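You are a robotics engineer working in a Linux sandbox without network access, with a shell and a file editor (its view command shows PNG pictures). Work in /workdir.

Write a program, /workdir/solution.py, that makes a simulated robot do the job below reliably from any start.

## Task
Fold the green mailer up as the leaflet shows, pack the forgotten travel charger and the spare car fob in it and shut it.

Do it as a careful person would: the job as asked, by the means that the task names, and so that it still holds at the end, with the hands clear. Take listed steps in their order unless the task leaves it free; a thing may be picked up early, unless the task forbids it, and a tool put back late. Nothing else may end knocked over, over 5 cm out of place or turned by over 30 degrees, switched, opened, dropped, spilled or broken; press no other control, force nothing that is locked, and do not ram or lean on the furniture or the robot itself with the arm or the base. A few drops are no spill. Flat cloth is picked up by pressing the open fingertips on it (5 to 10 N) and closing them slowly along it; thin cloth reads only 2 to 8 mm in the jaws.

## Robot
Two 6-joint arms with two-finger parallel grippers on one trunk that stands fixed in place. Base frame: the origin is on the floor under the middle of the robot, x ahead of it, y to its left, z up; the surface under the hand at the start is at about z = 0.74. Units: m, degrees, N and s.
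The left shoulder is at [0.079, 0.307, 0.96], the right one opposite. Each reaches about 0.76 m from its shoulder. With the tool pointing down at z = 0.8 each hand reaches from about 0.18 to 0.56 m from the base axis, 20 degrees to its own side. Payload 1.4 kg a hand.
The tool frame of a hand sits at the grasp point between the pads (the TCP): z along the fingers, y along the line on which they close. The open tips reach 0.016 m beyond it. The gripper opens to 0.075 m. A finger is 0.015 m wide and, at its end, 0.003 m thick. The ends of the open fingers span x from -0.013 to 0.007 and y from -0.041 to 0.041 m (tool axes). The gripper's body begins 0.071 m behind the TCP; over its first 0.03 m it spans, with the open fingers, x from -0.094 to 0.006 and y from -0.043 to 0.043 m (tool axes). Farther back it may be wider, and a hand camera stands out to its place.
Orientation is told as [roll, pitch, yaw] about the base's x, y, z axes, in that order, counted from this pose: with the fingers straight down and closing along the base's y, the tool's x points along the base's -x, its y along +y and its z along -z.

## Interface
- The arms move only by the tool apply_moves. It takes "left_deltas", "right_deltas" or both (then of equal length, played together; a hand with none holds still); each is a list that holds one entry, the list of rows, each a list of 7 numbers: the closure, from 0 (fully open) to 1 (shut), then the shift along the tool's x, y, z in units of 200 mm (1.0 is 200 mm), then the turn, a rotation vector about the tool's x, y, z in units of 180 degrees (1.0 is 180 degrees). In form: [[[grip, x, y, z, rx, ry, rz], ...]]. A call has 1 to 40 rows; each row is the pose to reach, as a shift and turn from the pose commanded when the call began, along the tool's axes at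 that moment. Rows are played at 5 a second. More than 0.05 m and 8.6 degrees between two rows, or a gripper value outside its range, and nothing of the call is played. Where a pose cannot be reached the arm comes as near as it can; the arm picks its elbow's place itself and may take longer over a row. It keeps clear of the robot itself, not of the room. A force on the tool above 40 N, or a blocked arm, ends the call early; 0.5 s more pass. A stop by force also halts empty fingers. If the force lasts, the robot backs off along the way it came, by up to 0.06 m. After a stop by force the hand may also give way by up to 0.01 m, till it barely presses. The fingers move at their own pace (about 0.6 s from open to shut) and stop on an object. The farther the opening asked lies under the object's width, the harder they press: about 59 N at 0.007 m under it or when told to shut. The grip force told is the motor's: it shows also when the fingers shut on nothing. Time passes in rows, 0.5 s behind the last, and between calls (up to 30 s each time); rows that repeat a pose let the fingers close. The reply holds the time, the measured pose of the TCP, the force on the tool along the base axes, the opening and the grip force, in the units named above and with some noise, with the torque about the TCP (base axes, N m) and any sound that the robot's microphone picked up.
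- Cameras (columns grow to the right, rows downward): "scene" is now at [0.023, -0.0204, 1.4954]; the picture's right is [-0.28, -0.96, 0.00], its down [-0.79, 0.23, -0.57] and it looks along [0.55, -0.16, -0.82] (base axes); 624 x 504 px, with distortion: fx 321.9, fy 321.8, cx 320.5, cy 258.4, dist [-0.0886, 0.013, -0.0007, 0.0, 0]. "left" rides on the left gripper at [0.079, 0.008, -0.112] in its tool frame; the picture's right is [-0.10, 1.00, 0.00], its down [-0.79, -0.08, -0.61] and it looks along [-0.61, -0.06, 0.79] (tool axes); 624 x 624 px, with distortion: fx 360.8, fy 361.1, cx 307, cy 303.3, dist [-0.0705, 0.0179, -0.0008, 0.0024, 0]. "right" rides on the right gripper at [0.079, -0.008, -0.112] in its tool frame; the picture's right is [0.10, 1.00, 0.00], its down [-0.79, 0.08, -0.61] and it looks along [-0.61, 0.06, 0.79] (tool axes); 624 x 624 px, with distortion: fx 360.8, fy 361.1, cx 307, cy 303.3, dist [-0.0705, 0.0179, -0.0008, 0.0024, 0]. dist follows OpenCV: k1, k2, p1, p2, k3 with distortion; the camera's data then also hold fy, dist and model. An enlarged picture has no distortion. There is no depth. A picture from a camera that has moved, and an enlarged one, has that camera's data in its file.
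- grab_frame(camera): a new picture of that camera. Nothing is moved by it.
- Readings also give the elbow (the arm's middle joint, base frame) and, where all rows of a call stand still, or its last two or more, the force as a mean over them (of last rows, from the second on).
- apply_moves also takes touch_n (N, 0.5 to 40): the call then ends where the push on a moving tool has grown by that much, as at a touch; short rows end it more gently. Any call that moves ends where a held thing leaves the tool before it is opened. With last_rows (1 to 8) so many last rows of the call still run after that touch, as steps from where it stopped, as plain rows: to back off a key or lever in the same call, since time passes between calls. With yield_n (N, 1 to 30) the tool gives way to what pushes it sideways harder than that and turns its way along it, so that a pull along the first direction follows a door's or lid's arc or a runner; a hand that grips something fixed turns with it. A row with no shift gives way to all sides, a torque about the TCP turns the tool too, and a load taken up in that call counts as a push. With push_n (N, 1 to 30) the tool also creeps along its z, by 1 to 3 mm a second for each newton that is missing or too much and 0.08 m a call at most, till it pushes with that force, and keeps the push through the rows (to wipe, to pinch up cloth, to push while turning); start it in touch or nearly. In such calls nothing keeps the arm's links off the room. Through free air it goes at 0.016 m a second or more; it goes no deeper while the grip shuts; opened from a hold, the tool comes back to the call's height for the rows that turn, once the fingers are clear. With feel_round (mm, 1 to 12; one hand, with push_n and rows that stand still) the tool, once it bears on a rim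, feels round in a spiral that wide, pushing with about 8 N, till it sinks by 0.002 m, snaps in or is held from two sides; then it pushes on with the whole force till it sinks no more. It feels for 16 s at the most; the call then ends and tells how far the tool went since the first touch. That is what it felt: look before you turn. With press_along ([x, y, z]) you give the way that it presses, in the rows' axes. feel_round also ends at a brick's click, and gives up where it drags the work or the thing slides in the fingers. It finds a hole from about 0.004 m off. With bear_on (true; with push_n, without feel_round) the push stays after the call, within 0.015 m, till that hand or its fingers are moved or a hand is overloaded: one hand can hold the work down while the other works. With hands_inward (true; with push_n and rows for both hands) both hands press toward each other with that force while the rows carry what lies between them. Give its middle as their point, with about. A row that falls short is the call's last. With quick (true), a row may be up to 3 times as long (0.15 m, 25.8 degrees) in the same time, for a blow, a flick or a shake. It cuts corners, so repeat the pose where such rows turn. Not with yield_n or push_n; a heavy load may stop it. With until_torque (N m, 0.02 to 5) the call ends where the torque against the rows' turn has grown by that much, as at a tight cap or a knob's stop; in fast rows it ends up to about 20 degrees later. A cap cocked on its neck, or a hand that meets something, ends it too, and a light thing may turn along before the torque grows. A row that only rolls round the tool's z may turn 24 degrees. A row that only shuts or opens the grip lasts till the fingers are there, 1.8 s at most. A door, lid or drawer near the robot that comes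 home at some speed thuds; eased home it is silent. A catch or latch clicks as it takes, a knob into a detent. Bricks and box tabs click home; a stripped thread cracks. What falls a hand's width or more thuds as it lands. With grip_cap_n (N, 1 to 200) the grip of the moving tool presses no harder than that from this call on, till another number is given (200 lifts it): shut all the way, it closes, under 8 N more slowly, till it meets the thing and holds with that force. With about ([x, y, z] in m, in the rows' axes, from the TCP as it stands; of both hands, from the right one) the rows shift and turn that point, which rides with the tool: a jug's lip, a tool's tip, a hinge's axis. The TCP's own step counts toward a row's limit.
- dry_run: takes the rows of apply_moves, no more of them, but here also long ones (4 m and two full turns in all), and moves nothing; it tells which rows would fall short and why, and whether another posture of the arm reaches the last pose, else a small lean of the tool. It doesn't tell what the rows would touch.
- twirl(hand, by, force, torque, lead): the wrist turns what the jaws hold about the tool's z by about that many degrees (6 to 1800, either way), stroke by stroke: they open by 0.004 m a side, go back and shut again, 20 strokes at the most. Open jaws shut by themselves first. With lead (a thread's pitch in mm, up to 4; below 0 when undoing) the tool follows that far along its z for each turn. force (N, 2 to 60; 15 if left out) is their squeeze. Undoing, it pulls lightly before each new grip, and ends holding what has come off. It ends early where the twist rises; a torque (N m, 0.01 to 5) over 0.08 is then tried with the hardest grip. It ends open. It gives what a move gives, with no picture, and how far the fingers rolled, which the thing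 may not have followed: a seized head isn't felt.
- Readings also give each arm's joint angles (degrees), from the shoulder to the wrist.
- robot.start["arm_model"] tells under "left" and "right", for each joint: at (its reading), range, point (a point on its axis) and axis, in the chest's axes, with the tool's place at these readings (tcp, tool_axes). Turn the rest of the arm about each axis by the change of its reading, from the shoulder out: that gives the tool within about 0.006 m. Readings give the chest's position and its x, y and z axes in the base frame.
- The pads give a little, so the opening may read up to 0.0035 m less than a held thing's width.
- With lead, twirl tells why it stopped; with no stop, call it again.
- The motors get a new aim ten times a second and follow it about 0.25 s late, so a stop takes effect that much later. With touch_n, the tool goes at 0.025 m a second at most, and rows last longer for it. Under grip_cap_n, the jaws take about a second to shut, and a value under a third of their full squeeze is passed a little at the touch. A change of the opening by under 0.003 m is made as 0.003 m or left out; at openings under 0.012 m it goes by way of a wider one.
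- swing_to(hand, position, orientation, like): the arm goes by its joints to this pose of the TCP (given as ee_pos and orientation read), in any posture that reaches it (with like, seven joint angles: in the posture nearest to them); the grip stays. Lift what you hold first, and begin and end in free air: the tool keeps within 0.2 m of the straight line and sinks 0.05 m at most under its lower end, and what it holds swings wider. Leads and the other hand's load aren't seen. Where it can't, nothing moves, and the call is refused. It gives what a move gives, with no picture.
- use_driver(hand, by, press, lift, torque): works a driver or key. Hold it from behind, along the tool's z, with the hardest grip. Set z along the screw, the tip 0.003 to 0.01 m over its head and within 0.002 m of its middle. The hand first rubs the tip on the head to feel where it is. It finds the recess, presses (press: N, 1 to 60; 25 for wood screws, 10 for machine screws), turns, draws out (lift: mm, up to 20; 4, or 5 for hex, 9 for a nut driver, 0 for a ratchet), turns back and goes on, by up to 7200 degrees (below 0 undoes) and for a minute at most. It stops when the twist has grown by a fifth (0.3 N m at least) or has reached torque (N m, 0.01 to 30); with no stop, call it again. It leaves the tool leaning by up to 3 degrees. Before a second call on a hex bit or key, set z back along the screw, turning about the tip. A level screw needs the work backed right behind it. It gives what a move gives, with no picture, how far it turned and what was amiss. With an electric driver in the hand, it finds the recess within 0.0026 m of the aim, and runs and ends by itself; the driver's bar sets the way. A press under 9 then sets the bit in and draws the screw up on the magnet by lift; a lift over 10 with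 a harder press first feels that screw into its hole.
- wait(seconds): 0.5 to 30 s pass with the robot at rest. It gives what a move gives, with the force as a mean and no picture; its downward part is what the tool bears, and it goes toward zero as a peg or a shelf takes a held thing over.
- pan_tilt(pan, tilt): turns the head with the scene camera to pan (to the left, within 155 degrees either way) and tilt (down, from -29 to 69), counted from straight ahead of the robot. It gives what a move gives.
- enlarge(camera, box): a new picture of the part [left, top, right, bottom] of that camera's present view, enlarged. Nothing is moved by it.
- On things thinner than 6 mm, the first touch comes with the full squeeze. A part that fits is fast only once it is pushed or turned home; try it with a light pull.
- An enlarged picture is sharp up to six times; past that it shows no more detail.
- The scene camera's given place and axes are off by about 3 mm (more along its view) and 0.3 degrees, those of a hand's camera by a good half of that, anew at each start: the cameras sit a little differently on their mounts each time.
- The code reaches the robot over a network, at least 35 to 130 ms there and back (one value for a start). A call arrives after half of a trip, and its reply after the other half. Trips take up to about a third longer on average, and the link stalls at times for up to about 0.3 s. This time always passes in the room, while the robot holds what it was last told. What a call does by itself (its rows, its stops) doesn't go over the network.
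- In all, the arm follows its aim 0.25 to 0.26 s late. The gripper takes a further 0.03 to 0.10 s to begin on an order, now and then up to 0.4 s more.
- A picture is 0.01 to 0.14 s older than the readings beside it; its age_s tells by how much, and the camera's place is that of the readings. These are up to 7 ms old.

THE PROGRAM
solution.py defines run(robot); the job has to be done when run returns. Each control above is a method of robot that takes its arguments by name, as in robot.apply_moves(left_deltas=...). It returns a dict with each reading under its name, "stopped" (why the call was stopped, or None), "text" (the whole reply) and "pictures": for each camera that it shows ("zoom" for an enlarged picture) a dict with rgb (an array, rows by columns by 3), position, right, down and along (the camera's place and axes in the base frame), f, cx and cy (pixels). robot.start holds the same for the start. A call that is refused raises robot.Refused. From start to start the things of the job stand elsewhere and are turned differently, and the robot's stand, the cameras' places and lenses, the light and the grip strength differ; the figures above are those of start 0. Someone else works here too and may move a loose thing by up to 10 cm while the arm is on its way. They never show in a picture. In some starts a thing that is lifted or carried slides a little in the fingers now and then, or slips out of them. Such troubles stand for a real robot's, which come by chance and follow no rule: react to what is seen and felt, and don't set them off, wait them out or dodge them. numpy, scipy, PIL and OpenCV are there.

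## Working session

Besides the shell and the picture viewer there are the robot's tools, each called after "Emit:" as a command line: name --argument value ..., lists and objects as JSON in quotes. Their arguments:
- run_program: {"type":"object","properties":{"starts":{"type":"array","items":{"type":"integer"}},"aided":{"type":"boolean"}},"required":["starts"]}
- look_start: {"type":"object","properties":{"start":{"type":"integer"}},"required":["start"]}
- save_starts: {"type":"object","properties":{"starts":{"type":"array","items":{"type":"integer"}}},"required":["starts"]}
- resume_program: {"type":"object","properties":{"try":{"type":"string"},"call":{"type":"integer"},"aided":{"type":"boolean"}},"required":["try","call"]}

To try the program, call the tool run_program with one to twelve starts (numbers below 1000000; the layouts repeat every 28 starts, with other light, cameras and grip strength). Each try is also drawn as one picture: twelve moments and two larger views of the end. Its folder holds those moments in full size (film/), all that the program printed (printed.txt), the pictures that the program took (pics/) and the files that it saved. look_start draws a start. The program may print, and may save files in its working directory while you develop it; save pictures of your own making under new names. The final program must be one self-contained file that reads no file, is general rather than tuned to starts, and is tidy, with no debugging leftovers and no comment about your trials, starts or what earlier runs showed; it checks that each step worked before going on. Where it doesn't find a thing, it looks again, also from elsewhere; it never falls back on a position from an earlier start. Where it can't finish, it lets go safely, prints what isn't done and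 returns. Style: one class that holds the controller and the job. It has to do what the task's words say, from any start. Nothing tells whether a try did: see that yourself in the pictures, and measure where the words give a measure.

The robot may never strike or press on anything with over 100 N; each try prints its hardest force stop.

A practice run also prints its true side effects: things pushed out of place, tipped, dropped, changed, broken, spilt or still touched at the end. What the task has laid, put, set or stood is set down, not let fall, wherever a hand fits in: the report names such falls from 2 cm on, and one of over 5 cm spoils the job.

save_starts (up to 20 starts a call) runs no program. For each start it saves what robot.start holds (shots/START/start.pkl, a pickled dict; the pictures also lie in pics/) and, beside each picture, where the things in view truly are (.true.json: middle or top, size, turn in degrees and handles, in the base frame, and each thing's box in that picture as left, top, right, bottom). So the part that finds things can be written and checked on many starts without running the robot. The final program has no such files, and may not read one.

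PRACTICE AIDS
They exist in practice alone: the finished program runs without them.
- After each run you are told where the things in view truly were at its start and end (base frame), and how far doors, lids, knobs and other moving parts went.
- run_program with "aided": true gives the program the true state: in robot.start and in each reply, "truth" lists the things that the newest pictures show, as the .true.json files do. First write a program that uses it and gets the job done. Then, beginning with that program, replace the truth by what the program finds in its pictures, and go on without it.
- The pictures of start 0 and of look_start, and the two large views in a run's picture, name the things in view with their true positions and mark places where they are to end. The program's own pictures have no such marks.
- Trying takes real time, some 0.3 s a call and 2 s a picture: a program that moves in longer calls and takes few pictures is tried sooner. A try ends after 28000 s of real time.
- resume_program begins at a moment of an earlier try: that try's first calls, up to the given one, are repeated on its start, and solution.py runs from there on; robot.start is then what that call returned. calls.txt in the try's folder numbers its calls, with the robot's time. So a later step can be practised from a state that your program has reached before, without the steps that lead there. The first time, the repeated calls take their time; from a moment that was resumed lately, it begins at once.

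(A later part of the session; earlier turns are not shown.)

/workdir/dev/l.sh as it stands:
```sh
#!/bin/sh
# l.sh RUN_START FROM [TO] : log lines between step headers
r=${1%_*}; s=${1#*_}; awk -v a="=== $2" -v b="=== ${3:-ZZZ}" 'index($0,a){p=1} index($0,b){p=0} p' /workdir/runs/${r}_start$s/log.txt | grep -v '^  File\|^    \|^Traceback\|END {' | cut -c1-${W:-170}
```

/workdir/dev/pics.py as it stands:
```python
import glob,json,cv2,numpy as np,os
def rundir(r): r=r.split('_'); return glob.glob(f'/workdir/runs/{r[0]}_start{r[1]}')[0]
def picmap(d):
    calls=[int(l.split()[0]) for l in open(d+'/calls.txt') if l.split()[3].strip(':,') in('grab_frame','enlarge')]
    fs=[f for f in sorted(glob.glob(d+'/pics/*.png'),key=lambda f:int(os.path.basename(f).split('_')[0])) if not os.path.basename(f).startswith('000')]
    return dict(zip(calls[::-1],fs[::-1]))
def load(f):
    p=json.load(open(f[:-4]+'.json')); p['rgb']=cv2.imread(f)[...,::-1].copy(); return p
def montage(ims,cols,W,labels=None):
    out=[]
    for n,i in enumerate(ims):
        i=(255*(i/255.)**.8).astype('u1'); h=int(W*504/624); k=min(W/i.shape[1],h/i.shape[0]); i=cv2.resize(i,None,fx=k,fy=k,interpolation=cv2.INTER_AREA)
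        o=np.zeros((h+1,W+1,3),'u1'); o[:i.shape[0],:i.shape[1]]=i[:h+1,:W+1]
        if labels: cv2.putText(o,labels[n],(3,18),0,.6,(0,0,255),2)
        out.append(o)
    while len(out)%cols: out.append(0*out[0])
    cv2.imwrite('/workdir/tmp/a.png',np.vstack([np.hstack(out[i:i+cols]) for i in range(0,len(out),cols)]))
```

```bash
cd /workdir; cat dev/fake.py; cat dev/x_at4.py dev/x_text.py; cat tmp/j3.py
```

```text
"""offline run of job.py: kinematics only. usage: fake.py START[,START] [audit]"""
import sys,pickle,json,os,time
sys.path.insert(0,'/workdir'); sys.path.insert(0,'/workdir/dev')
from job import *
import job
from model import hand_pts,poly_d,tube
from scipy.spatial import cKDTree
np.set_printoptions(precision=0,suppress=True,linewidth=200)
class Robot:
    class Refused(Exception): pass
    def __init__(s,k): s.start=pickle.load(open(f'/workdir/shots/{k}/start.pkl','rb'))
END={'kink the front':{'front':11},'kink the tuck':{'tuck':12},'raise the back':{'back':78},'raise the front':{'front':84},'turn the mailer to':{'back':71},'bend the tuck':{'tuck':44},'lower':{'lid':48},'curl':{'tuck':63},'tuck the':{'lid':68,'tuck':104},'press the lid':{'lid':90,'tuck':90}}
class Fake(MailerJob):
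    def __init__(s,k,audit=False):
        MailerJob.__init__(s,Robot(k)); s.k=k; s.audit=audit; s.t=0; s.reading=dict(s.reading); s.w=2
        T={t['name'].split()[-1]:t for t in json.load(open(f'/workdir/shots/{k}/pics/000_scene.true.json'))['things']}
        if 'fob' not in T: T['fob']=dict(centre=[.5,-.55],yaw=30)
        f=lambda t:dict(x=1000*t['centre'][0],y=1000*t['centre'][1],yaw=t['yaw'])
        s.it={n:f(T[n]) for n in ITEMS}; s.m0=dict(dict.fromkeys(CREASES,0.),**f(T['mailer'])); s.packed=set(); s.q=dict(s.posture); s.low=(99,''); s.what=''; s.end={}; s.slow=False; s.log=[]
        s.scene=s.take_view('scene',s.reading['pictures']['scene']); s.cur=None; s.hits={}; s.n=0
    def call(s,name,**kw):
        s.t+=kw.get('seconds',.2); return dict(text='',stopped=None)
    def grab(s): return s.scene
    def find_blank(s,v): return dict(s.m0)
    def look(s,r=None):
        if r is not None: s.mailer.update(s.end)
    def relocate(s): pass
    def look_from_side(s,h): s.move({h:[SIDE_VIEW]}); s.stand_by(h)
    def train_lid(s,h): s.end=END['lower']; MailerJob.train_lid(s,h)
    def curl_tuck(s,h): s.end=END['curl']; MailerJob.curl_tuck(s,h)
    def tuck_in(s,h): s.end=END['tuck the']; MailerJob.tuck_in(s,h)
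    def press_lid(s,h): s.end=END['press the lid']; MailerJob.press_lid(s,h)
    def read_table(s,v):
        MailerJob.read_table(s,v); s.back_limit=max(665,s.front_edge+470); c=s.cells; s.room=np.minimum.reduce([c[...,0]-s.front_edge,s.back_limit-c[...,0],480-c[...,1],c[...,1]+580]).clip(0)
    def sight_blank(s,h): s.sightings[h].append(0)
    def fit_errors(s,h): return [0]*len(s.sightings[h])
    def find_item(s,n): s.rest(); s.cur=n; return s.it[n]
    def hand_view(s,h): pass
    def is_gone(s,*a): return False
    def item_candidates(s,v,n): return []
    def fit_item(s,v,n,*a): return s.it[n],.9
    def take(s,h,n,*a):
        s.w=ITEMS[n][1]; R=a[1].axes; s.log.append(f'take {n[0]}{h[0]} cam{bearing(R[:,0]):.0f} lean{np.degrees(np.arccos(-R[2,2])):.0f} at({a[0]["x"]:.0f},{a[0]["y"]:.0f},{a[0]["yaw"]:.0f})'); return MailerJob.take(s,h,n,*a)
    def set_down(s,h,way,frame):
        if frame is None: s.packed.add(s.cur); s.it[s.cur]=dict(x=0,y=0,yaw=0)
        else:
            w=mirrored(way) if h=='left' else way; s.it[s.cur]=dict(x=w.at[1],y=-w.at[0],yaw=bearing(w.axes[:,0])-90); s.log.append(f'parked {vec(w.at[1],-w.at[0])}')
        MailerJob.set_down(s,h,way,frame); s.w=2
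    def is_packed(s,n): return n in s.packed
    def width(s,h): return 70 if s.what.startswith('kink') else 8.5 if s.what.startswith('roll') else s.w
    def read_pose(s,h): return s.command[h][:2] if hasattr(s,'command') else MailerJob.read_pose(s,h)
    def where(s,h,point=(0,0,TIP),frame=None):
        keep=s.command[h]; s.command[h]=(*s.ideal[h][:2],keep[2]); r=MailerJob.where(s,h,point,frame); s.command[h]=keep; return r
    def withdraw(s):
        if s.what: raise SystemError(s.what)
    def attempt(s,step):
        s.what=step.what; s.slow=False; s.n=0
        s.end=next((dict(v) for k,v in END.items() if step.what.startswith(k)),{})
        if step.what.endswith(('ear','wing')): s.end={step.what.split('the ')[1]:93}
        MailerJob.attempt(s,step)
        if s.audit: print(f'{s.t:.0f} {step.what}')
    def move(s,paths,speed=180,frame=None,**kw):
        if s.what.startswith('roll') and kw.get('partly') and 'squeeze' in kw: s.clicks+=2
        s.n+=1; s.ideal=getattr(s,'ideal',dict(s.command)); goals={}
        for h,p in paths.items():
            goals[h]=[]
            for w in p+p[-1:]*(max(map(len,paths.values()))-len(p)):
                q,m=s.plan(h,s.placed(h,w,frame)); s.joints_for(h,s.placed(h,w,frame))
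                if m<3: print('  MARGIN',s.k,s.what,s.n,h,round(m),s.placed(h,w,frame).at,q)
                if m<s.low[0]: s.low=(round(m),s.what,s.n)
                q=s.joints_for(h,s.placed(h,w._replace(force=(0,0,0)),frame)); goals[h].append((*s.forward(h,q)[:2],w.gap))
        s.goals=goals; s.speed=speed; MailerJob.move(s,paths,speed,frame,**kw)
    def play(s,goals,speed,**kw):
        rows={h:[] for h in goals}
        for leg in zip(*s.goals.values()):
            st=[s.ideal[h] for h in goals]; tr=[turn_of(a[1].T@g[1]) for a,g in zip(st,leg)]
            n=int(np.ceil(max(1,*(np.linalg.norm(t)/min(8,speed/10) for t in tr),*(5*np.linalg.norm(g[0]-a[0])/speed for a,g in zip(st,leg))))); s.t+=n*.2
            n*=2 if s.audit else 1
            for h,a,g,t in zip(goals,st,leg,tr):
                rows[h]+=[(a[0]+f*(g[0]-a[0]),a[1]@spin(t,f),g[2]) for f in np.arange(1,n+1)/n]; s.ideal[h]=g
        s.t+=.6
        for h in goals: s.command[h]=goals[h][-1]
        if speed<=120: s.slow=True
        hits={}; N=len(rows[h])
        def note(k,d,i):
            if k not in hits or d<hits[k][0]: hits[k]=(d,i)
        for i in range(N):
            C={}
            for h in HANDS:
                if h in rows:
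                    keep=s.posture[h]; s.posture[h]=s.q[h]; q,m=s.inverse(h,*rows[h][i][:2]); s.posture[h]=keep
                    if m<1: note(f'{h[0]}:IK',m,i)
                    if m>-99: s.q[h]=q
                C[h]=s.cloud(h,s.q[h],rows[h][i][2] if h in rows else s.ideal[h][2])
                if h not in rows: continue
                X,L=C[h]; k=(X[:,2]<900)&(X[:,2]>780)
                if k.any() and X[k,0].min()<165: note(h[0]+':plate',X[k,0].min()-150,i)
                j=np.where(np.isin(L,('tip','fin')),1e4,X[:,2]).argmin()
                if X[j,2]<748: note(f'{h[0]}:table/{L[j]}',X[j,2]-740,i)
                k=(X[:,2]<1050)&(np.abs(X[:,1])<200)
                if k.any() and X[k,0].max()>650: note(h[0]+':leaflet',665-X[k,0].max(),i)
                for n,f in s.it.items():
                    if n==s.cur and s.what.endswith((n,'way')): continue
                    d=np.linalg.norm((np.abs((X-(f['x'],f['y'],750))@spin(UP,f['yaw']))-vec(*ITEMS[n])/2).clip(0),axis=1).min()
                    if d<12: note(f'{h[0]}:{n}',d,i)
                if s.audit and s.mailer and speed>120:
                    for nm,(R,t) in s.panel_frames({**s.mailer,**(s.end if s.slow else {})}).items():
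                        Y=(X-t)@R; k=np.abs(Y[:,2])<14
                        if not k.any(): continue
                        d=np.hypot(poly_d(PANELS[nm][3][:,:2],Y[k,:2]),Y[k,2])-1.5
                        for part in set(L[k][d<8]): note(f'{h[0]}:{nm}/{part}',d[L[k]==part].min(),i)
            if np.linalg.norm(C['left'][0][0]-C['right'][0][0])<450:
                d,j=cKDTree(C['left'][0]).query(C['right'][0],distance_upper_bound=30); m=d.argmin()
                if d[m]<30: note(f"arms {C['left'][1][j[m]]}/{C['right'][1][m]}",d[m],i)
        if hits: print(f'  {s.k} {s.what} [{s.n}/{N}]',', '.join(f'{k} {d:.0f}@{i}' for k,(d,i) in hits.items()))
    HP={}
    def cloud(s,h,q,w):
        arm=s.arms[h]; turn,shift,P,W=np.eye(3),np.zeros(3),[],[]
        for p,a,c in zip(arm['points'],arm['axes'],q-arm['at']):
            P.append(turn@p+shift); W.append(turn@a); st=spin(a,c); shift,turn=shift+turn@(p-st@p),turn@st
        p,R=turn@arm['tcp']+shift,turn@arm['tool']; w=round(w/5)*5
        if w not in s.HP: X,L=hand_pts(w); k=(L!='wrist')|(X[:,2]>-170); s.HP[w]=(X[k],L[k])
        X,L=s.HP[w]
        if not s.audit: return p+X[::3]@R.T,L[::3]
        j5=p+R@vec(-44,0,-166); o=unit(P[4]-j5); T=lambda a,b,r:1000*tube(a/1000,b/1000,r/1000)
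        parts=[('fore',T(P[2],P[3],36)),('j4',T(P[3]-45*W[3],P[3]+45*W[3],34)),('j45',T(P[3],j5,33)),('motor',T(j5,j5+85*o,33))]
        return np.vstack([p+X@R.T]+[x for _,x in parts]),np.concatenate([L]+[[n]*len(x) for n,x in parts])
if __name__=='__main__':
    for k in (range(28) if sys.argv[1]=='all' else map(int,sys.argv[1].split(','))):
        j=Fake(k,len(sys.argv)>2)
        try: j.run()
        except SystemError as e: print('FAILED',k,e)
        print(k,'t%.0f'%j.t,'edge',j.front_edge,j.back_limit,j.low,j.log,flush=True)

class Dev(Dev):
    def __init__(s,robot,src=None,what=None,step=None,until=None):
        s.f=open('log.txt','w',buffering=1); s.n=0; s.t0=time.time(); s.truth={}; s.items={}; s.meta=[]; s.until=until; s.shown={}
        d=next(d for d in (pickle.load(open(f,'rb')) for f in glob.glob(f'/workdir/runs/{src}/state_*.pkl')) if d['what'].startswith(what))
        d.pop('what'); s.skip=step; s.__dict__.update(d); s.robot=robot; s.reading=robot.start; s.held=None; s.n=0; s.failed_grips={h:[] for h in HANDS}; s.shown={}
        s.command={h:(*s.read_pose(h),OPEN) for h in HANDS}
        for h in HANDS: s.settle(h)
        s.stand_by(camera=-90)
        s.note(robot.start); s.relocate(); s.look({'front':(0,30),'tuck':(0,30)})
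    def attempt(s,step):
        super().attempt(step._replace(tries=min(step.tries,3)))

def run(robot):
    print(robot.start.get('stopped')); print(robot.start['text'][:1500])
import sys; sys.path[:0]=['/workdir','/workdir/dev','/workdir/tmp']
from pics import *
ds=sorted(glob.glob(f'runs/{sys.argv[1]}_start*')); ims=[];L=[]
for d in ds:
    fs=sorted(glob.glob(d+'/pics/*_zoom.png'),key=lambda f:int(os.path.basename(f).split('_')[0]))
    sc=sorted(glob.glob(d+'/pics/*_scene.png'),key=lambda f:int(os.path.basename(f).split('_')[0])); n=int(os.path.basename(sc[-1]).split('_')[0])
    after=[f for f in fs if int(os.path.basename(f).split('_')[0])>n]
    F=[json.load(open(f[:-4]+'.json'))['f'] for f in after[:8]]
    k=[i for i in range(1,len(F)) if F[i]>1.15*F[i-1]][-1]
    ims+= [cv2.imread(after[k]),cv2.imread(fs[-1])]; L+=[d[-4:]+' packed',d[-4:]+' end']
montage(ims,6,325,L)
```

```bash
cd /workdir; cp dev/x_text.py solution.py
```

```text
(no output)
```

Emit:
resume_program --try "083_start6052" --call 195

```text
start 6052: the program ran to its end; ended at 167 s after 0 calls; force stops 0; side effects: none; picture: runs/090_start6052/film.png
truly, at the start (base frame, m): green mailer middle [0.38, -0.023, 0.741], turned -94.0 degrees; forgotten travel charger middle [0.517, 0.191, 0.75], turned -83.0 degrees; green mailer inside top [0.384, -0.023, 0.743], turned -94.0 degrees; spare car fob middle [0.415, -0.405, 0.748], turned -149.0 degrees; green mailer right wall top middle [0.37, -0.19, 0.741], turned to 0.0 degrees (shut 90.0, open 0.0); green mailer right outer wall middle [0.372, -0.153, 0.741], turned to -0.0 degrees (shut 90.0, open 0.0); green mailer right inner wall middle [0.367, -0.226, 0.741], turned to 0.0 degrees (shut 90.0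, open 0.0); green mailer right front ear middle [0.283, -0.136, 0.741], turned to -0.0 degrees (shut 90.0, open 0.0); green mailer right back ear middle [0.462, -0.147, 0.741], turned to 0.0 degrees (shut 90.0, open 0.0); green mailer front wall middle [0.29, -0.017, 0.741], turned to 0.0 degrees (shut 90.0, open 0.0); green mailer back wall middle [0.471, -0.029, 0.741], turned to -0.0 degrees (shut 90.0, open 0.0); green mailer right lid wing middle [0.553, -0.144, 0.741], turned to 0.0 degrees (shut 90.0, open 0.0); green mailer lid middle [0.56, -0.035, 0.741], turned to -0.0 degrees (shut 90.0, open 0.0); green mailer left front ear middle [0.298, 0.101, 0.741], turned to -0.0 degrees (shut 90.0, open 0.0); green mailer left inner wall middle [0.393, 0.18, 0.741], turned to 0.0 degrees (shut 90.0, open 0.0); green mailer left outer wall middle [0.388, 0.107, 0.741], turned to -0.0 degrees (shut 90.0, open 0.0)
truly, at the end (base frame, m): green mailer middle [0.387, 0.023, 0.742], turned -179.0 degrees; forgotten travel charger middle [0.572, 0.278, 0.75], turned -4.0 degrees; green mailer inside top [0.387, 0.019, 0.743], turned -179.0 degrees; spare car fob middle [0.407, -0.474, 0.748], turned 154.0 degrees; green mailer front wall middle [0.385, 0.113, 0.748], turned to 12.1 degrees (shut 90.0, open 0.0); green mailer left front ear middle [0.504, 0.114, 0.748], turned to 0.2 degrees (shut 90.0, open 0.0); green mailer right front ear middle [0.267, 0.11, 0.748], turned to 0.1 degrees (shut 90.0, open 0.0); green mailer left outer wall middle [0.517, 0.025, 0.742], turned to 0.0 degrees (shut 90.0, open 0.0); green mailer right outer wall middle [0.257, 0.021, 0.742], turned to 0.2 degrees (shut 90.0, open 0.0); green mailer tuck flap middle [0.39, -0.243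, 0.741], turned to 0.0 degrees (shut 90.0, open 0.0); green mailer back wall middle [0.388, -0.068, 0.742], turned to -0.0 degrees (shut 90.0, open 0.0); green mailer left wall top middle [0.553, 0.026, 0.742], turned to -0.0 degrees (shut 90.0, open 0.0); green mailer right wall top middle [0.22, 0.021, 0.742], turned to -0.1 degrees (shut 90.0, open 0.0); green mailer lid middle [0.389, -0.157, 0.742], turned to 0.0 degrees (shut 90.0, open 0.0); green mailer left back ear middle [0.506, -0.065, 0.742], turned to 0.2 degrees (shut 90.0, open 0.0); green mailer left inner wall middle [0.59, 0.026, 0.742], turned to -0.0 degrees (shut 90.0, open 0.0)
truly, parts that move: green mailer right wall top turns from 90 (shut) to 0 (open) degrees: 0 at the start, -0.1 to 0 on the way, -0.1 at the end; green mailer right outer wall turns from 90 (shut) to 0 (open) degrees: -0 at the start, -0 to 0.5 on the way, 0.2 at the end; green mailer right inner wall turns from 90 (shut) to 0 (open) degrees: 0 at the start, 0 to 0 on the way, 0 at the end; green mailer right front ear turns from 90 (shut) to 0 (open) degrees: -0 at the start, -0 to 0.1 on the way, 0.1 at the end; green mailer right back ear turns from 90 (shut) to 0 (open) degrees: 0 at the start, 0 to 0.5 on the way, 0.5 at the end; green mailer front wall turns from 90 (shut) to 0 (open) degrees: 0 at the start, 0 to 36.4 on the way, 12.1 at the end; green mailer back wall turns from 90 (shut) to 0 (open) degrees: -0 at the start, -0 to -0 on the way, -0 at the end; green mailer right lid wing turns from 90 (shut) to 0 (open) degrees: 0 at the start, 0 to 0 on the way, 0 at the end
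None
t: 167.1
left_ee_pos: [0.3919, 0.0953, 0.8506]
left_orientation: [10.5, -3.4, -1.9]
left_ft_force: [0.1, -0.9, -0.7]
left_torque: [0.0, -0.02, 0.0]
left_grip_width: 0.0749
left_grip_force: 0.1
left_joint angles: [32.9, 41.5, 0.0, 77.7, 63.4, 100.7, 31.6]
left_elbow: [0.224, 0.1939, 1.158]
right_ee_pos: [0.3714, -0.2702, 0.936]
right_orientation: [-0.2, -8.2, 1.7]
right_ft_force: [0.2, 0.0, -0.6]
right_torque: [0.01, 0.02, -0.04]
right_grip_width: 0.0
right_grip_force: 39.1
right_joint angles: [5.3, 11.5, 0.0, 101.0, 59.3, 90.7, 3.6]
right_elbow: [0.1321, -0.2931, 1.219]
left joints allow a turn about the tool's z of: [150.0, -80.0]
chest position: [-0.0, -0.0001, 0.9599]
chest axes: [[1.0, 0.0, 0.0], [0.0, 1.0, 0.0], [0.0, 0.0, 1.0]]
head pan, tilt: [-0.1, 60.1]
```

```bash
cd /workdir; cp tmp/fallback_083.py solution.py; awk 'NR>=158 && NR<=200 {printf "%s %s %s (%.1f) | ", $1,$2,$4,$2-p; } {p=$2}' runs/083_start6052/calls.txt | fold -w 200; echo; cat runs/083_start6052/printed.txt; W=200 dev/l.sh 084_6052 "kink the front" "kink the tuck" | head -40
```

```text
158 127.3 apply_moves (3.3) | 159 127.4 grab_frame (0.1) | 160 127.7 grab_frame (0.3) | 161 128.2 dry_run (0.5) | 162 129.7 apply_moves (1.5) | 163 129.8 enlarge (0.1) | 164 130.3 enlarge (0.5) | 165 
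130.6 dry_run (0.3) | 166 132.1 apply_moves (1.5) | 167 132.2 dry_run (0.1) | 168 133.6 apply_moves (1.4) | 169 133.6 dry_run (0.0) | 170 134.8 apply_moves (1.2) | 171 134.9 dry_run (0.1) | 172 136.8 
apply_moves (1.9) | 173 136.9 dry_run (0.1) | 174 142.5 apply_moves (5.6) | 175 142.5 dry_run (0.0) | 176 144.3 apply_moves (1.8) | 177 144.4 dry_run (0.1) | 178 147.0 apply_moves (2.6) | 179 147.0 dr
y_run (0.0) | 180 148.6 apply_moves (1.6) | 181 148.7 enlarge (0.1) | 182 149.4 dry_run (0.7) | 183 151.0 apply_moves (1.6) | 184 151.0 dry_run (0.0) | 185 152.4 apply_moves (1.4) | 186 152.6 dry_run 
(0.2) | 187 153.7 apply_moves (1.1) | 188 153.8 dry_run (0.1) | 189 155.7 apply_moves (1.9) | 190 155.8 dry_run (0.1) | 191 161.4 apply_moves (5.6) | 192 161.4 dry_run (0.0) | 193 163.7 apply_moves (2
.3) | 194 164.3 dry_run (0.6) | 195 167.1 apply_moves (2.8) | 196 167.2 dry_run (0.1) | 197 168.7 apply_moves (1.5) | 198 168.8 enlarge (0.1) | 199 169.4 dry_run (0.6) | 200 170.8 apply_moves (1.4) | 
clear the charger out of the way: the charger is no longer where it was seen
Not done: raise the back wall and all after it (it did not work in several tries).
[132 t112] === kink the front wall (wall 210)
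[134 t115]  l[124,0,30] e[0,2,2] F[-2,1,0] | 
[136 t116]  l[124,0,0] e[0,0,0] F[-1,0,1] | 
[136 t116]   table dz 0.1
[138 t118]  l[115,0,0] e[-4,2,1] F[-1,2,-1] | 
[140 t119]  l[34,0,3] e[1,0,-8] F[0,-7,24] | 
[142 t125]  l[34,0,3] e[9,-1,-9] F[2,-4,25] w54.6 | 
[144 t128]  l[38,0,23] e[0,-1,-2] F[0,0,0] |  y41
[146 t129]  l[270,375,175] e[0,-1,-2] F[-1,0,-1] | 
[147 t129] LOOK(0.7s) x387(+3.7) y39(-2.0) yaw-178(-0.4) F-4(-4)
[149 t132]  l[124,0,30] e[0,2,2] F[-2,1,1] | 
[151 t133]  l[124,0,0] e[0,1,0] F[0,0,3] | 
[151 t133]   table dz -0.0
[153 t135]  l[115,0,0] e[-5,3,1] F[0,0,0] | 
[155 t137]  l[34,0,3] e[1,-1,-8] F[0,-7,25] | 
[157 t142]  l[34,0,3] e[8,0,-9] F[-1,-3,25] w55.9 | 
[159 t144]  l[52,0,3] e[-15,5,-15] F[0,-1,22] w26.3 | 
[161 t148]  l[56,0,23] e[0,1,-1] F[3,-2,-2] | 
[163 t149]  l[270,375,175] e[2,0,-1] F[1,0,0] | 
[164 t149] LOOK(0.7s) x387(+3.9) y40(-1.8) yaw-178(-0.3) F-4(-5) LBE-3(-4)
[166 t152]  l[124,0,30] e[1,2,2] F[0,0,0] | 
[168 t153]  l[124,0,0] e[1,0,0] F[-2,1,1] | 
[168 t153]   table dz 0.2
[170 t154]  l[115,0,0] e[-4,2,1] F[-1,1,1] | 
[172 t156]  l[35,0,3] e[2,-1,-7] F[0,-6,24] | 
[174 t162]  l[35,0,3] e[8,0,-9] F[0,-5,24] w59.8 | 
[176 t164]  l[49,0,3] e[-15,5,-16] F[-1,-1,22] w26.5 | 
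[178 t167]  l[53,0,23] e[1,2,-1] F[2,-2,-1] |  y43
[180 t169]  l[270,375,175] e[1,1,0] F[-2,-1,-1] | 
[181 t169] LOOK(0.6s) x387(+4.0) y41(-2.0) yaw-178(-0.2) F-5(-5) LBE-3(-4)
[183 t171]  l[124,0,30] e[1,2,2] F[-3,1,1] | 
[185 t172]  l[124,0,0] e[1,1,0] F[0,0,2] | 
[185 t172]   table dz 0.0
[187 t174]  l[115,0,0] e[-4,2,1] F[-2,0,1] | 
[189 t176]  l[34,0,3] e[1,0,-7] F[0,-6,25] | 
[191 t181]  l[34,0,3] e[9,-1,-9] F[0,-2,24] w55.1 | 
[193 t185]  l[53,0,3] e[-25,7,-23] F[-1,0,20] | 
[195 t188]  l[57,0,23] e[1,2,-1] F[2,-2,-2] | 
[197 t189]  l[270,375,175] e[0,0,-1] F[-1,0,-2] | 
[198 t189] LOOK(0.6s) x387(+4.0) y41(-1.7) yaw-178(-0.1) F-4(-4) LBE-3(-4)
```

```bash
cd /workdir; python3 - <<'X'
import glob,re,numpy as np
E=[]
for f in sorted(glob.glob('runs/0[5-9]*/log.txt')):
    if int(f[5:8])<56: continue
    sec=''
    for l in open(f):
        if '===' in l: sec=l.split('===')[1].split('(')[0]
        for m in re.finditer(r' ([lr])\[(270,375,175|490,290,200)\] e\[([^\]]*)\]',l):
            e=np.array(m[3].split(','),float); E.append((np.linalg.norm(e),f[5:18],sec,l[:12],m[1],m[2],e))
n=np.array([e[0] for e in E]); print(len(n),np.percentile(n,[50,90,99,99.9,100]))
for e in sorted(E,key=lambda e:-e[0])[:25]: print(e)
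X
python3 tmp/p1.py | awk '$3=="F"' | cut -c1-175 | tail -75
```

```text
2942 [2.23606798 3.74165739 5.38516481 6.70820393 8.24621125]
(np.float64(8.246211251235321), '060_start197/', ' shut the lid ', '[619 t705]  ', 'l', '270,375,175', array([ 6., -4.,  4.]))
(np.float64(6.708203932499369), '056_start156/', ' fold in the right front ear ', '[211 t252]  ', 'r', '270,375,175', array([ 2., -5., -4.]))
(np.float64(6.708203932499369), '060_start197/', ' fold in the left back ear ', '[278 t316]  ', 'l', '270,375,175', array([ 4., -5.,  2.]))
(np.float64(6.708203932499369), '060_start197/', ' fold in the left back ear ', '[295 t344]  ', 'l', '270,375,175', array([ 5., -2., -4.]))
(np.float64(6.708203932499369), '064_start216/', ' clear the charger out of the way ', '[57 t55]  l[', 'r', '490,290,200', array([-5., -2.,  4.]))
(np.float64(6.708203932499369), '064_start216/', ' clear the fob out of the way ', '[63 t57]  l[', 'r', '490,290,200', array([-5., -2.,  4.]))
(np.float64(6.557438524302), '060_start216/', ' clear the charger out of the way ', '[32 t35]  l[', 'r', '490,290,200', array([-5., -3.,  3.]))
(np.float64(6.557438524302), '064_start216/', ' clear the charger out of the way ', '[32 t35]  l[', 'r', '490,290,200', array([-5., -3.,  3.]))
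(np.float64(6.48074069840786), '068_start2045', ' bend the right wing ', '[465 t520]  ', 'r', '270,375,175', array([-4.,  5., -1.]))
(np.float64(6.4031242374328485), '060_start197/', ' kink the front wall ', '[140 t131]  ', 'l', '270,375,175', array([ 4., -3., -4.]))
(np.float64(6.164414002968976), '060_start216/', ' clear the charger out of the way ', '[57 t55]  l[', 'r', '490,290,200', array([-5., -2.,  3.]))
(np.float64(6.164414002968976), '060_start216/', ' clear the fob out of the way ', '[63 t57]  l[', 'r', '490,290,200', array([-5., -2.,  3.]))
(np.float64(6.164414002968976), '079_start4048', ' shut the lid ', '[583 t644]  ', 'r', '270,375,175', array([-1.,  6.,  1.]))
(np.float64(6.082762530298219), '056_start156/', ' roll in the left side ', '[311 t376]  ', 'l', '270,375,175', array([ 0.,  6., -1.]))
(np.float64(6.082762530298219), '056_start162/', ' kink the tuck flap ', '[172 t180]  ', 'r', '270,375,175', array([ 0.,  1., -6.]))
(np.float64(6.082762530298219), '057_start177/', ' shut the lid ', '[521 t585]  ', 'r', '270,375,175', array([-1.,  6.,  0.]))
(np.float64(5.830951894845301), '056_start161/', ' raise the back wall ', '[192 t216]  ', 'l', '270,375,175', array([ 0.,  3., -5.]))
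(np.float64(5.830951894845301), '056_start167/', ' shut the lid ', '[582 t647]  ', 'l', '270,375,175', array([-5., -3.,  0.]))
(np.float64(5.830951894845301), '060_start202/', ' shut the lid ', '[522 t586]  ', 'r', '270,375,175', array([-4.,  3.,  3.]))
(np.float64(5.830951894845301), '064_start197/', ' fold in the left front ear ', '[280 t313]  ', 'l', '270,375,175', array([-3., -3., -4.]))
(np.float64(5.477225575051661), '057_start185/', ' learn where the hands truly are ', '[28 t30]  l[', 'l', '270,375,175', array([-1., -2., -5.]))
(np.float64(5.477225575051661), '064_start321/', ' shut the lid ', '[499 t538]  ', 'r', '270,375,175', array([2., 1., 5.]))
(np.float64(5.477225575051661), '064_start324/', ' shut the lid ', '[514 t600]  ', 'r', '270,375,175', array([-5., -1.,  2.]))
(np.float64(5.477225575051661), '064_start333/', ' roll in the right side ', '[308 t373]  ', 'r', '270,375,175', array([-2.,  1., -5.]))
(np.float64(5.385164807134504), '056_start159/', ' shut the lid ', '[642 t698]  ', 'r', '270,375,175', array([-2., -4., -3.]))
056 155  F r 1 dz  2.8 edge [-3,0,0] pin [4,-1,-5] [0,1,28] grip [5,-1,-6] w 72.2 roll w 68.4 ['31', '10']  sx2
056 155  F r 2 dz  0.8 edge [1,1,0] pin [4,-1,-5] [0,2,29] grip [5,-1,-5] w 72.8 roll w 69.2 ['40', '16']  sx2
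056 156  F r 1 dz  -2.3 edge [-3,1,1] pin [2,-2,-5] [-1,3,27] grip [4,-2,-6] w 69.4 roll w 67.2 ['31', '12']  sx12
056 158  F r 1 dz  -0.2 edge [-2,1,1] pin [5,-2,-5] [0,1,27] grip [5,-2,-5] w 72.8 roll w 68.6 ['31', '10']  sx13
056 159  F r 1 dz  -4.5 edge [-1,1,1] pin [5,-2,-6] [2,3,26] grip [6,-2,-6] w 70.6 roll w 66.6 ['31', '10']  sx16
056 161  F l 1 dz  0.1 edge [1,2,1] pin [5,0,-4] [0,0,27] grip [1,-2,0] w 69.3 roll w  [] STOP sx1
056 161  F l 2 dz  0.1 edge [-1,1,1] pin [4,-1,-5] [-1,-2,27] grip [7,-1,-5] w 66.2 roll w 64.0 ['33', '12']  sx1
056 162  F l 1 dz  -1.5 edge [-3,2,1] pin [2,-1,-6] [0,-2,26] grip [3,-2,-6] w 72.2 roll w 57.4 [] STOP sx21
056 162  F l 2 dz  -0.3 edge [2,-1,0] pin [4,-2,-6] [-1,-2,26] grip [4,-2,-6] w 72.5 roll w 66.7 ['31', '11']  sx21
056 163  F l 1 dz  -1.6 edge [2,-1,0] pin [6,-4,-4] [-1,-1,29] grip [6,-3,-3] w 72.6 roll w 67.8 ['31', '11']  sx-13
056 165  F l 1 dz  -2.0 edge [-3,0,0] pin [5,-3,-5] [0,-3,28] grip [5,-3,-5] w 73.0 roll w 69.1 ['31', '11']  sx3
056 166  F l 1 dz  -2.6 edge [-1,0,1] pin [4,-3,-4] [1,-1,28] grip [5,-4,-4] w 71.6 roll w 67.7 ['31', '10']  sx0
056 167  F r 1 dz  -1.6 edge [-3,1,1] pin [3,-1,-5] [0,3,27] grip [3,-2,-6] w 73.3 roll w 69.1 ['30', '10']  sx8
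057 168  F l 1 dz  2.4 edge [-2,0,0] pin [3,-1,-6] [0,-2,25] grip [4,-2,-6] w 73.0 roll w 69.3 ['30', '10']  sx14
057 168  F l 2 dz  0.4 edge [-1,-1,1] pin [4,-2,-6] [0,-2,26] grip [5,-3,-6] w 71.1 roll w 63.9 ['37', '14']  sx14
057 171  F l 1 dz  0.6 edge [-1,0,0] pin [5,-2,-5] [0,-4,27] grip [8,-2,-5] w 66.0 roll w 64.2 ['31', '11']  sx-3
057 173  F l 1 dz  -2.2 edge [-2,0,1] pin [5,-1,-5] [0,-3,27] grip [5,-1,-6] w 73.0 roll w 68.8 ['30', '10']  sx4
057 177  F l 1 dz  -1.9 edge [-2,2,1] pin [2,0,-5] [-1,-4,26] grip [3,-2,-6] w 73.5 roll w 69.8 ['30', '11']  sx16
057 181  F r 1 dz  -2.3 edge [-1,-1,1] pin [5,-3,-4] [0,2,28] grip [4,-3,-4] w 72.8 roll w 68.6 ['30', '10']  sx-5
057 183  F r 1 dz  -2.5 edge [-1,0,1] pin [5,-2,-4] [0,2,27] grip [5,-2,-4] w 72.8 roll w 68.7 ['31', '11']  sx2
057 185  F l 1 dz  -2.7 edge [-1,1,1] pin [4,0,-4] [-1,-1,26] grip [5,-1,-5] w 72.5 roll w 68.5 ['30', '10']  sx-2
057 187  F r 1 dz  -0.0 edge [-3,1,2] pin [2,0,-5] [-1,1,27] grip [4,-1,-6] w 69.3 roll w 66.0 ['30', '10']  sx8
057 194  F l 1 dz  1.6 edge [-3,0,1] pin [2,-2,-4] [0,-2,28] grip [4,-2,-4] w 67.6 roll w 65.6 ['32', '11']  sx4
057 195  F r 1 dz  1.1 edge [-2,0,1] pin [4,-3,-6] [1,2,26] grip [4,-3,-6] w 73.1 roll w 67.5 ['6'] STOP sx8
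060 197  F l 1 dz  -0.8 edge [-1,-1,2] pin [4,-4,-5] [0,-2,26] grip [5,-5,-5] w 71.0 roll w 66.8 ['29', '10']  sx1
060 198  F r 1 dz  4.5 edge [1,0,1] pin [4,-2,-4] [0,0,28] grip [5,-3,-5] w 72.8 roll w 70.1 ['31', '11']  sx2
060 198  F r 2 dz  -0.5 edge [-4,0,0] pin [3,-2,-5] [0,2,27] grip [4,-1,-5] w 69.3 roll w 67.1 ['41', '17']  sx2
060 200  F l 1 dz  0.3 edge [-2,0,1] pin [2,-2,-6] [0,-3,26] grip [4,-3,-6] w 70.4 roll w 65.9 ['30', '11']  sx28
060 202  F r 1 dz  -3.5 edge [-3,1,1] pin [4,-2,-5] [0,0,29] grip [6,-1,-4] w 70.6 roll w 67.0 ['31', '11']  sx-7
060 203  F r 1 dz  -0.5 edge [-2,0,1] pin [5,-3,-5] [-2,2,28] grip [5,-3,-4] w 71.7 roll w 67.7 ['31', '11']  sx-15
060 204  F l 1 dz  -0.0 edge [-2,0,0] pin [4,-2,-6] [-1,-2,26] grip [4,-3,-6] w 73.0 roll w 70.4 ['30', '10']  sx7
060 206  F r 1 dz  0.8 edge [-3,1,1] pin [4,-2,-4] [0,2,28] grip [4,-2,-4] w 73.2 roll w 68.8 ['32', '11']  sx3
060 208  F l 1 dz  -0.8 edge [0,0,1] pin [5,-3,-4] [0,-2,28] grip [5,-3,-4] w 72.6 roll w 68.2 ['30', '10']  sx2
060 210  F l 1 dz  2.3 edge [-3,0,1] pin [3,0,-6] [-1,-3,27] grip [5,-1,-6] w 70.7 roll w 67.0 ['30', '10']  sx5
060 216  F l 1 dz  -0.7 edge [1,0,1] pin [4,-3,-6] [0,-2,27] grip [4,-3,-6] w 72.9 roll w 58.1 ['3']  sx10
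060 216  F l 2 dz  0.2 edge [4,-1,0] pin [2,-4,-6] [1,-4,27] grip [3,-4,-6] w 69.3 roll w 61.7 ['32', '12']  sx10
060 220  F r 1 dz  -4.1 edge [-1,1,1] pin [5,-1,-5] [-1,2,28] grip [5,-1,-5] w 73.0 roll w 68.8 ['31', '10']  sx0
064 197  F l 1 dz  -1.1 edge [-1,-1,1] pin [3,-3,-5] [1,-3,28] grip [4,-2,-5] w 72.5 roll w 68.5 ['30', '10']  sx2
064 198  F r 1 dz  3.7 edge [-2,0,1] pin [3,-1,-5] [0,1,28] grip [4,-2,-5] w 70.1 roll w 67.6 ['31', '11']  sx2
064 198  F r 2 dz  0.7 edge [-3,0,1] pin [4,-3,-5] [0,3,28] grip [4,-3,-5] w 73.2 roll w 70.3 ['41', '17']  sx2
064 200  F l 1 dz  -0.5 edge [0,0,1] pin [2,-1,-6] [0,-2,26] grip [3,-2,-6] w 71.3 roll w 67.5 ['31', '10']  sx29
064 203  F r 1 dz  -1.0 edge [-1,0,0] pin [3,-3,-5] [0,2,29] grip [4,-3,-4] w 72.9 roll w 68.8 ['31', '10']  sx-14
064 206  F r 1 dz  1.2 edge [-2,0,1] pin [4,-2,-4] [0,1,28] grip [5,-3,-4] w 70.4 roll w 66.3 ['32', '12']  sx2
064 207  F r 1 dz  2.3 edge [0,0,0] pin [3,-2,-7] [1,3,26] grip [5,-3,-7] w 70.0 roll w 67.7 ['31', '11']  sx21
064 207  F r 2 dz  0.2 edge [0,0,0] pin [5,-3,-8] [1,2,28] grip [5,-3,-7] w 73.2 roll w 69.4 ['41', '16']  sx21
064 210  F l 1 dz  3.2 edge [-2,0,1] pin [4,-1,-5] [0,-2,27] grip [6,-2,-6] w 69.8 roll w 66.2 ['31', '11']  sx6
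064 216  F l 1 dz  -0.2 edge [1,0,0] pin [4,-3,-6] [0,-2,27] grip [3,-3,-6] w 72.9 roll w 68.0 ['29', '9']  sx9
064 321  F r 1 dz  2.6 edge [-3,0,0] pin [3,-1,-4] [-1,2,28] grip [4,-2,-4] w 72.9 roll w 68.3 ['31', '10']  sx-6
064 324  F r 1 dz  -0.2 edge [-2,1,1] pin [4,-2,-6] [0,3,26] grip [4,-2,-6] w 73.5 roll w 69.0 ['31', '11']  sx17
064 326  F r 1 dz  -0.1 edge [2,-2,0] pin [3,-3,-6] [0,3,26] grip [4,-3,-6] w 69.9 roll w 67.0 ['30', '10']  sx6
064 333  F l 1 dz  -1.1 edge [-1,-1,0] pin [4,-2,-4] [1,-1,28] grip [4,-3,-5] w 73.3 roll w 69.4 ['31', '11']  sx-0
068 2017 F l 1 dz  -2.8 edge [0,0,1] pin [3,-2,-5] [-2,-3,28] grip [4,-2,-5] w 72.9 roll w 68.9 ['30', '10']  sx1
068 2033 F l 1 dz  -1.4 edge [-3,0,1] pin [3,-3,-5] [1,-2,26] grip [4,-3,-5] w 73.5 roll w 69.2 ['30', '10']  sx1
068 2045 F l 1 dz  -0.9 edge [0,1,1] pin [3,-2,-4] [1,-1,28] grip [5,-2,-5] w 68.3 roll w 66.3 ['31', '11']  sx-1
071 4032 F l 1 dz  3.3 edge [-1,-2,0] pin [3,-2,-6] [-1,-2,27] grip [4,-2,-6] w 72.8 roll w 68.9 ['30', '10']  sx16
071 4032 F l 2 dz  0.2 edge [-1,0,1] pin [3,-2,-5] [0,-1,26] grip [6,-3,-6] w 63.7 roll w 63.0 ['40', '15']  sx16
071 4045 F r 1 dz  -1.3 edge [-3,0,0] pin [3,-2,-4] [0,2,29] grip [2,-3,-4] w 73.4 roll w 69.8 ['31', '11']  sx-4
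071 4048 F r 1 dz  0.1 edge [-3,2,1] pin [3,0,-6] [0,2,26] grip [3,-1,-6] w 73.1 roll w 70.5 ['31', '11']  sx12
084 6048 F l 1 dz  -4.0 edge [-3,1,1] pin [3,-2,-7] [-1,-6,26] grip [9,-2,-9] w 59.6 roll w 35.8 []  sx11
084 6048 F l 2 dz  2.1 edge [-3,0,1] pin [3,-2,-7] [0,-3,26] grip [6,-2,-7] w 64.7 roll w 60.2 ['32', '12']  sx11
084 6052 F l 1 dz  0.1 edge [-4,2,1] pin [1,0,-8] [0,-7,24] grip [9,-1,-9] w 54.6 roll w - []  sx28
084 6052 F l 2 dz  -0.0 edge [-5,3,1] pin [1,-1,-8] [0,-7,25] grip [8,0,-9] w 55.9 roll w 26.3 []  sx28
084 6052 F l 3 dz  0.2 edge [-4,2,1] pin [2,-1,-7] [0,-6,24] grip [8,0,-9] w 59.8 roll w 26.5 []  sx28
084 6052 F l 4 dz  0.0 edge [-4,2,1] pin [1,0,-7] [0,-6,25] grip [9,-1,-9] w 55.1 roll w - []  sx28
084 6052 F l 5 dz  -0.1 edge [-4,1,1] pin [1,0,-7] [0,-6,24] grip [8,-2,-9] w 58.5 roll w 19.8 []  sx28
```

```bash
cd /workdir; grep -l "approached as far" runs/*/log.txt; grep -n "stand_by\|self.rest()" src/c_eyes.py src/d_track.py; sed -n 150,257p src/d_track.py
```

```text
runs/050_start17/log.txt
runs/050_start26/log.txt
runs/050_start4/log.txt
runs/051_start17/log.txt
runs/052_start13/log.txt
runs/052_start26/log.txt
runs/060_start197/log.txt
runs/060_start198/log.txt
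runs/064_start197/log.txt
src/d_track.py:17:        self.rest()
src/d_track.py:65:        self.stand_by(hand)
src/d_track.py:87:        self.rest()
src/d_track.py:242:        self.stand_by(hand)
        self.move({hand: self.approach(way)[:1] * 3}, 230, AHEAD)
        frame, match = self.fit_item(self.hand_view(hand), name, frame, 8)
        _, near, before, way = self.approach(self.placed(hand, grip, frame))
        if match > 0.65:
            self.move({hand: [near] * 2}, 130, AHEAD)
        if match <= 0.65 or self.is_gone(self.hand_view(hand), name, frame):
            raise RuntimeError(f"the {name} is no longer where it was seen")
        self.move({hand: [before, way]}, 100, AHEAD)
        if self.where(hand, frame=AHEAD).at[2] > way.at[2] + 7:
            raise RuntimeError(f"the fingers did not get down beside the {name}")
        way = way._replace(gap=0)
        self.move({hand: [way]}, frame=AHEAD, squeeze=ITEM_GRIP)
        if not ITEMS[name][1] - 6 < self.width(hand) < OPEN - 6:
            raise RuntimeError(f"the jaws did not shut on the {name}")
        self.failed_grips[hand].pop()
        self.loads[hand] = way
        return way

    def set_down(self, hand, way, frame):
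        """Lowers the held item till it bears on what is under it, and lets go."""
        self.move({hand: [way._replace(force=-2 * UP)] * 2}, 60, frame, squeeze=ITEM_GRIP)
        way = way._replace(gap=self.width(hand) + 11)
        self.move({hand: [way] * 3 + [shifted(way, 0, -5, 105)]}, 130, frame, squeeze=ITEM_GRIP)
        del self.loads[hand]

    def free_place(self, hand, frame, lean):
        """The nearest place to an item that is out of the way, where the hand can set it down at this lean
        and easily take it again, or None."""
        spots = self.cells[::3, ::3][(np.minimum(self.clearance() - 62, self.room - 55) > 0)[::3, ::3]]
        outward = spots[:, :2] - (SHOULDER[1], -SIDE[hand] * SHOULDER[0])
        distance = np.linalg.norm(outward, axis=1)
        cost = np.hypot(spots[:, 0] - frame["x"], spots[:, 1] - frame["y"]) + np.abs(distance - 400).clip(70)
        cost[(distance > 540) | (distance < 300) | (SIDE[hand] * spots[:, 1] > -150)] = np.inf
        order = np.argsort(cost)[:np.isfinite(cost).sum()]
        places = ({"x": spots[k, 0], "y": spots[k, 1], "yaw": bearing(outward[k])}
                  for k in (*order[:20], *order[20:600:10]))
        return next((place for place in places if self.grasp(hand, place, lean) and self.grasp(hand, place)), None)

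    def ways_to_park(self, name, frame):
        """Yields the hand, its grip on an item, a free place and its grip there, the plainest grips first."""
        skews = [turn + skew for skew in (0, -15, 15, -30, 30, -45, 45) for turn in SQUARE_GRIPS[name]]
        hands = sorted(HANDS, key=lambda hand: SIDE[hand] * (frame["y"] + 60))
        for hand in hands if abs(frame["y"]) < 200 else hands[:1]:
            no_place = set()
            for skew, lean in (*product(skews, (30, 45, 10)), *product(skews, (-20,))):
                grip = lean not in no_place and self.grasp(hand, frame, lean, skew)
                place = grip and self.free_place(hand, frame, lean)
                if place:
                    yield hand, grip, place, self.grasp(hand, place, lean)
                elif grip:
                    no_place.add(lean)

    def park(self, name, frame):
        """Carries an item low over the table to the nearest spot that is out of the way and easy to reach."""
        hand, grip, place, last_grip = next(self.ways_to_park(name, frame), [None] * 4)
        if last_grip is None:
            raise RuntimeError(f"the {name} is out of reach or there is no free spot for it")
        source = self.take(hand, name, frame, grip)
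        target = self.placed(hand, last_grip, place)._replace(gap=0)
        self.move({hand: [shifted(source, 0, 0, 16), shifted(target, 0, 0, 16)]}, 150, AHEAD, squeeze=ITEM_GRIP)
        self.set_down(hand, target, AHEAD)

    def make_handy(self, name):
        """Sees to it that an item lies out of the way and easy to take.
        Returns the hand for it, its frame and the grip."""
        for _ in range(3):
            frame = self.find_item(name)
            hand = "left" if frame["y"] > 0 else "right"
            cell = (vec(frame["y"], frame["x"]) - self.cells[0, 0, 1::-1]) / 4
            grip = next(filter(None, (self.grasp(hand, frame, skew=turn) for turn in SQUARE_GRIPS[name])), None)
            if grip and self.sample(self.clearance(), cell[None], 99)[0] > 45:
                return hand, frame, grip
            self.park(name, frame)
        raise RuntimeError(f"the {name} does not stay out of the way")

    def pack(self, name):
        """Sets an item on the box's floor, the charger to the left and the fob to the right."""
        self.release()
        if self.is_packed(name):
            return
        hand, frame, grip = self.make_handy(name)
        source = self.take(hand, name, frame, grip)
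        if min(abs(self.width(hand) + 1 - side) for side in ITEMS[name][:2]) > 5:
            raise RuntimeError(f"the {name} sits askew in the jaws")
        place = Way(vec(31 * SIDE[hand] * (1 if name == "fob" else -1), 4, 10), tool(-90, 30))
        lifted, beside = shifted(source, 0, 0, 16), self.placed(hand, place._replace(at=vec(240, -25, 25)))
        aside = shifted(lifted, max(beside.at[0] - lifted.at[0], 0), 0, 0)
        self.move({hand: [lifted, aside, beside]}, 170, AHEAD, squeeze=ITEM_GRIP)
        self.look()
        self.move({hand: [place._replace(at=vec(160, -12, 25)), place._replace(at=vec(145, -8, 96)),
                          shifted(place, 0, -10, 86), shifted(place, 0, 0, 25)]}, 150, squeeze=ITEM_GRIP)
        self.set_down(hand, place, None)
        self.stand_by(hand)
        self.look()
        if not self.is_packed(name):
            raise RuntimeError(f"the {name} is not to be seen in the box")

    def is_packed(self, name):
        """Whether the item shows on the box's floor."""
        axes, origin = self.panel_frames(self.mailer)["base"]
        floor = np.array([(u, v, 15) for u in range(-78, 79, 3) for v in range(-22, 50, 3)]) @ axes.T + origin
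        view = self.enlarge(floor)
        pixels = self.project(view, floor)
        brightness = (self.sample(view["rgb"], pixels) / view["wood"]).max(axis=1)
        alike = brightness > 0.6 if name == "charger" else brightness < 0.45
        alike &= self.sample(view["green"], pixels) < 0.5
        return 9 * alike.sum() > 0.3 * ITEMS[name][0] * ITEMS[name][1]
```

```bash
cd /workdir; for r in 060_start197 060_start198 064_start197; do grep -B4 -A6 "approached as far" runs/$r/log.txt | cut -c1-230; echo ----; done
```

```text
[30 t32] LOOK(0.2s) x464(-0.0) y-53(+3.4) yaw-115(-0.4) 
[30 t32] === clear the charger out of the way (wall 101)
[32 t35]  l[490,290,200] e[0,2,-1] F[1,0,0] r[490,290,200] e[-1,-1,0] F[-1,1,-1] | 
[34 t35] item charger [627.1 217.2  73.7] err [-1.9  3.2 -0.3] 0.99
[40 t40]   !! left hand out of reach, approached as far as the arm can: row 10 (row 10: the arm can't take that pose from this posture; short by 0.003 m and 0.0 degrees)
[40 t40]  l[199,616,103] e[0,1,4] F[0,1,0] | 
[41 t40] item charger [629.8 216.5  74.3] err [0.8 2.5 0.3] 1.00
[43 t41]  l[204,623,41] e[2,-2,5] F[-4,3,0] | 
[44 t41] gone? False
[46 t43]  l[216,630,7] e[0,-2,5] F[0,0,0] | 
[48 t46]  l[216,630,7] e[0,-2,4] F[2,-2,1] w42.0 |  charger[629, 219, 61, 10]
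----
    ~~~~~~~~~^^^^^^^^^^^^^^^^^^^^^^^^
  File "solution.py", line 369, in play
    raise RuntimeError(f"a move was cut short: {reply['stopped']}")
RuntimeError: a move was cut short: stopped in row 1 (left hand): the held thing left the tool; the commanded pose is now the measured one
[557 t648]   !! left hand out of reach, approached as far as the arm can: row 9 (row 9: joint 6 at its end (1 is at the shoulder); short by 0.005 m and 0.0 degrees)
[567 t655]   !! right hand would fall short: row 4, 5, 6, 7, 8 (row 4: joint 4 at its end (1 is at the shoulder); short by 0.015 m and 0.0 degrees; no clear posture reaches the last pose from here; it does with the t
[571 t658] RELOCATE x340(-8.3) y33(+6.1) yaw-95(+1.9) L45(-0) T67(-11)
[572 t658] LOOK(5.8s) x344(-4.3) y32(+5.0) yaw-97(+0.1) L50(+5) T84(+6)
[574 t668]  l[55,72,48] e[2,1,0] F[3,0,0] r[55,72,48] e[2,2,3] F[0,0,1] |  x348 y27 T77 L45 charger[356, 58, 172, 13] fob[343, -7, 174, 11]
[576 t670]  l[55,64,48] e[-1,0,1] F[0,0,0] r[55,64,48] e[1,-1,0] F[-2,0,0] | 
[578 t672]  l[160,75,100] e[-2,-1,-1] F[2,-1,0] r[160,75,100] e[-3,1,-3] F[2,0,-1] | 
----
    ~~~~~~~~~~~~~~^^^^^^
  File "solution.py", line 1368, in press_rim
    raise RuntimeError("the tabs do not click home")
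RuntimeError: the tabs do not click home
[424 t483]   !! right hand out of reach, approached as far as the arm can: row 6 (row 6: joint 4 at its end (1 is at the shoulder); short by 0.008 m and 0.0 degrees)
[426 t484] LOOK(3.2s) x384(+0.9) y0(+3.3) yaw-92(-0.0) F87(-1) B90(-0) T7(-2) LFE80(-10) LBE97(+8) LO90(+1) LR51(-40) LI61(-28) RFE88(+2) RBE94(+2)
[428 t492]  r[58,67,164] e[1,-1,0] F[-3,-1,-1] |  RO0 T10
[430 t494]  r[58,67,164] e[0,0,0] F[0,0,0] w2.3 |  tilt3 L-1 T3
[432 t495]  r[58,67,164] e[1,0,-1] F[0,0,8] w2.2 | 
[433 t495] LOOK(0.2s) x385(+2.4) y0(+3.3) yaw-92(-0.1) F91(+3) B89(-1) LFE78(-11) LBE97(+8) LO90(+0) LR51(-39) LI62(-28) RFE87(+1) RBE94(+2)
[435 t499]  l[74,26,20] e[0,-1,3] F[-2,0,2] | 
--
  File "solution.py", line 1360, in press_rim
    raise RuntimeError("the jaws have not shut on a double wall")
RuntimeError: the jaws have not shut on a double wall
[628 t693]   !! right hand would fall short: row 5, 6 (row 5: joint 4 at its end (1 is at the shoulder); short by 0.026 m and 0.0 degrees; no clear posture reaches the last pose from here; it does with the tool turne
[629 t694]   !! right hand out of reach, approached as far as the arm can: row 4 (row 4: joint 4 at its end (1 is at the shoulder); short by 0.006 m and 0.0 degrees)
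[631 t695] LOOK(3.1s) x386(+0.3) y-3(+3.7) yaw-90(-0.1) F88(-1) B88(-1) T9(-1) LFE80(-10) LBE97(+7) LO90(+1) LR65(-23) LI61(-30) RFE88(+2) RBE94(+1)
[631 t695] WITHDRAW
Traceback (most recent call last):
  File "solution.py", line 1588, in run
    self.attempt(step)
    ~~~~~~~~~~~~^^^^^^
----
```

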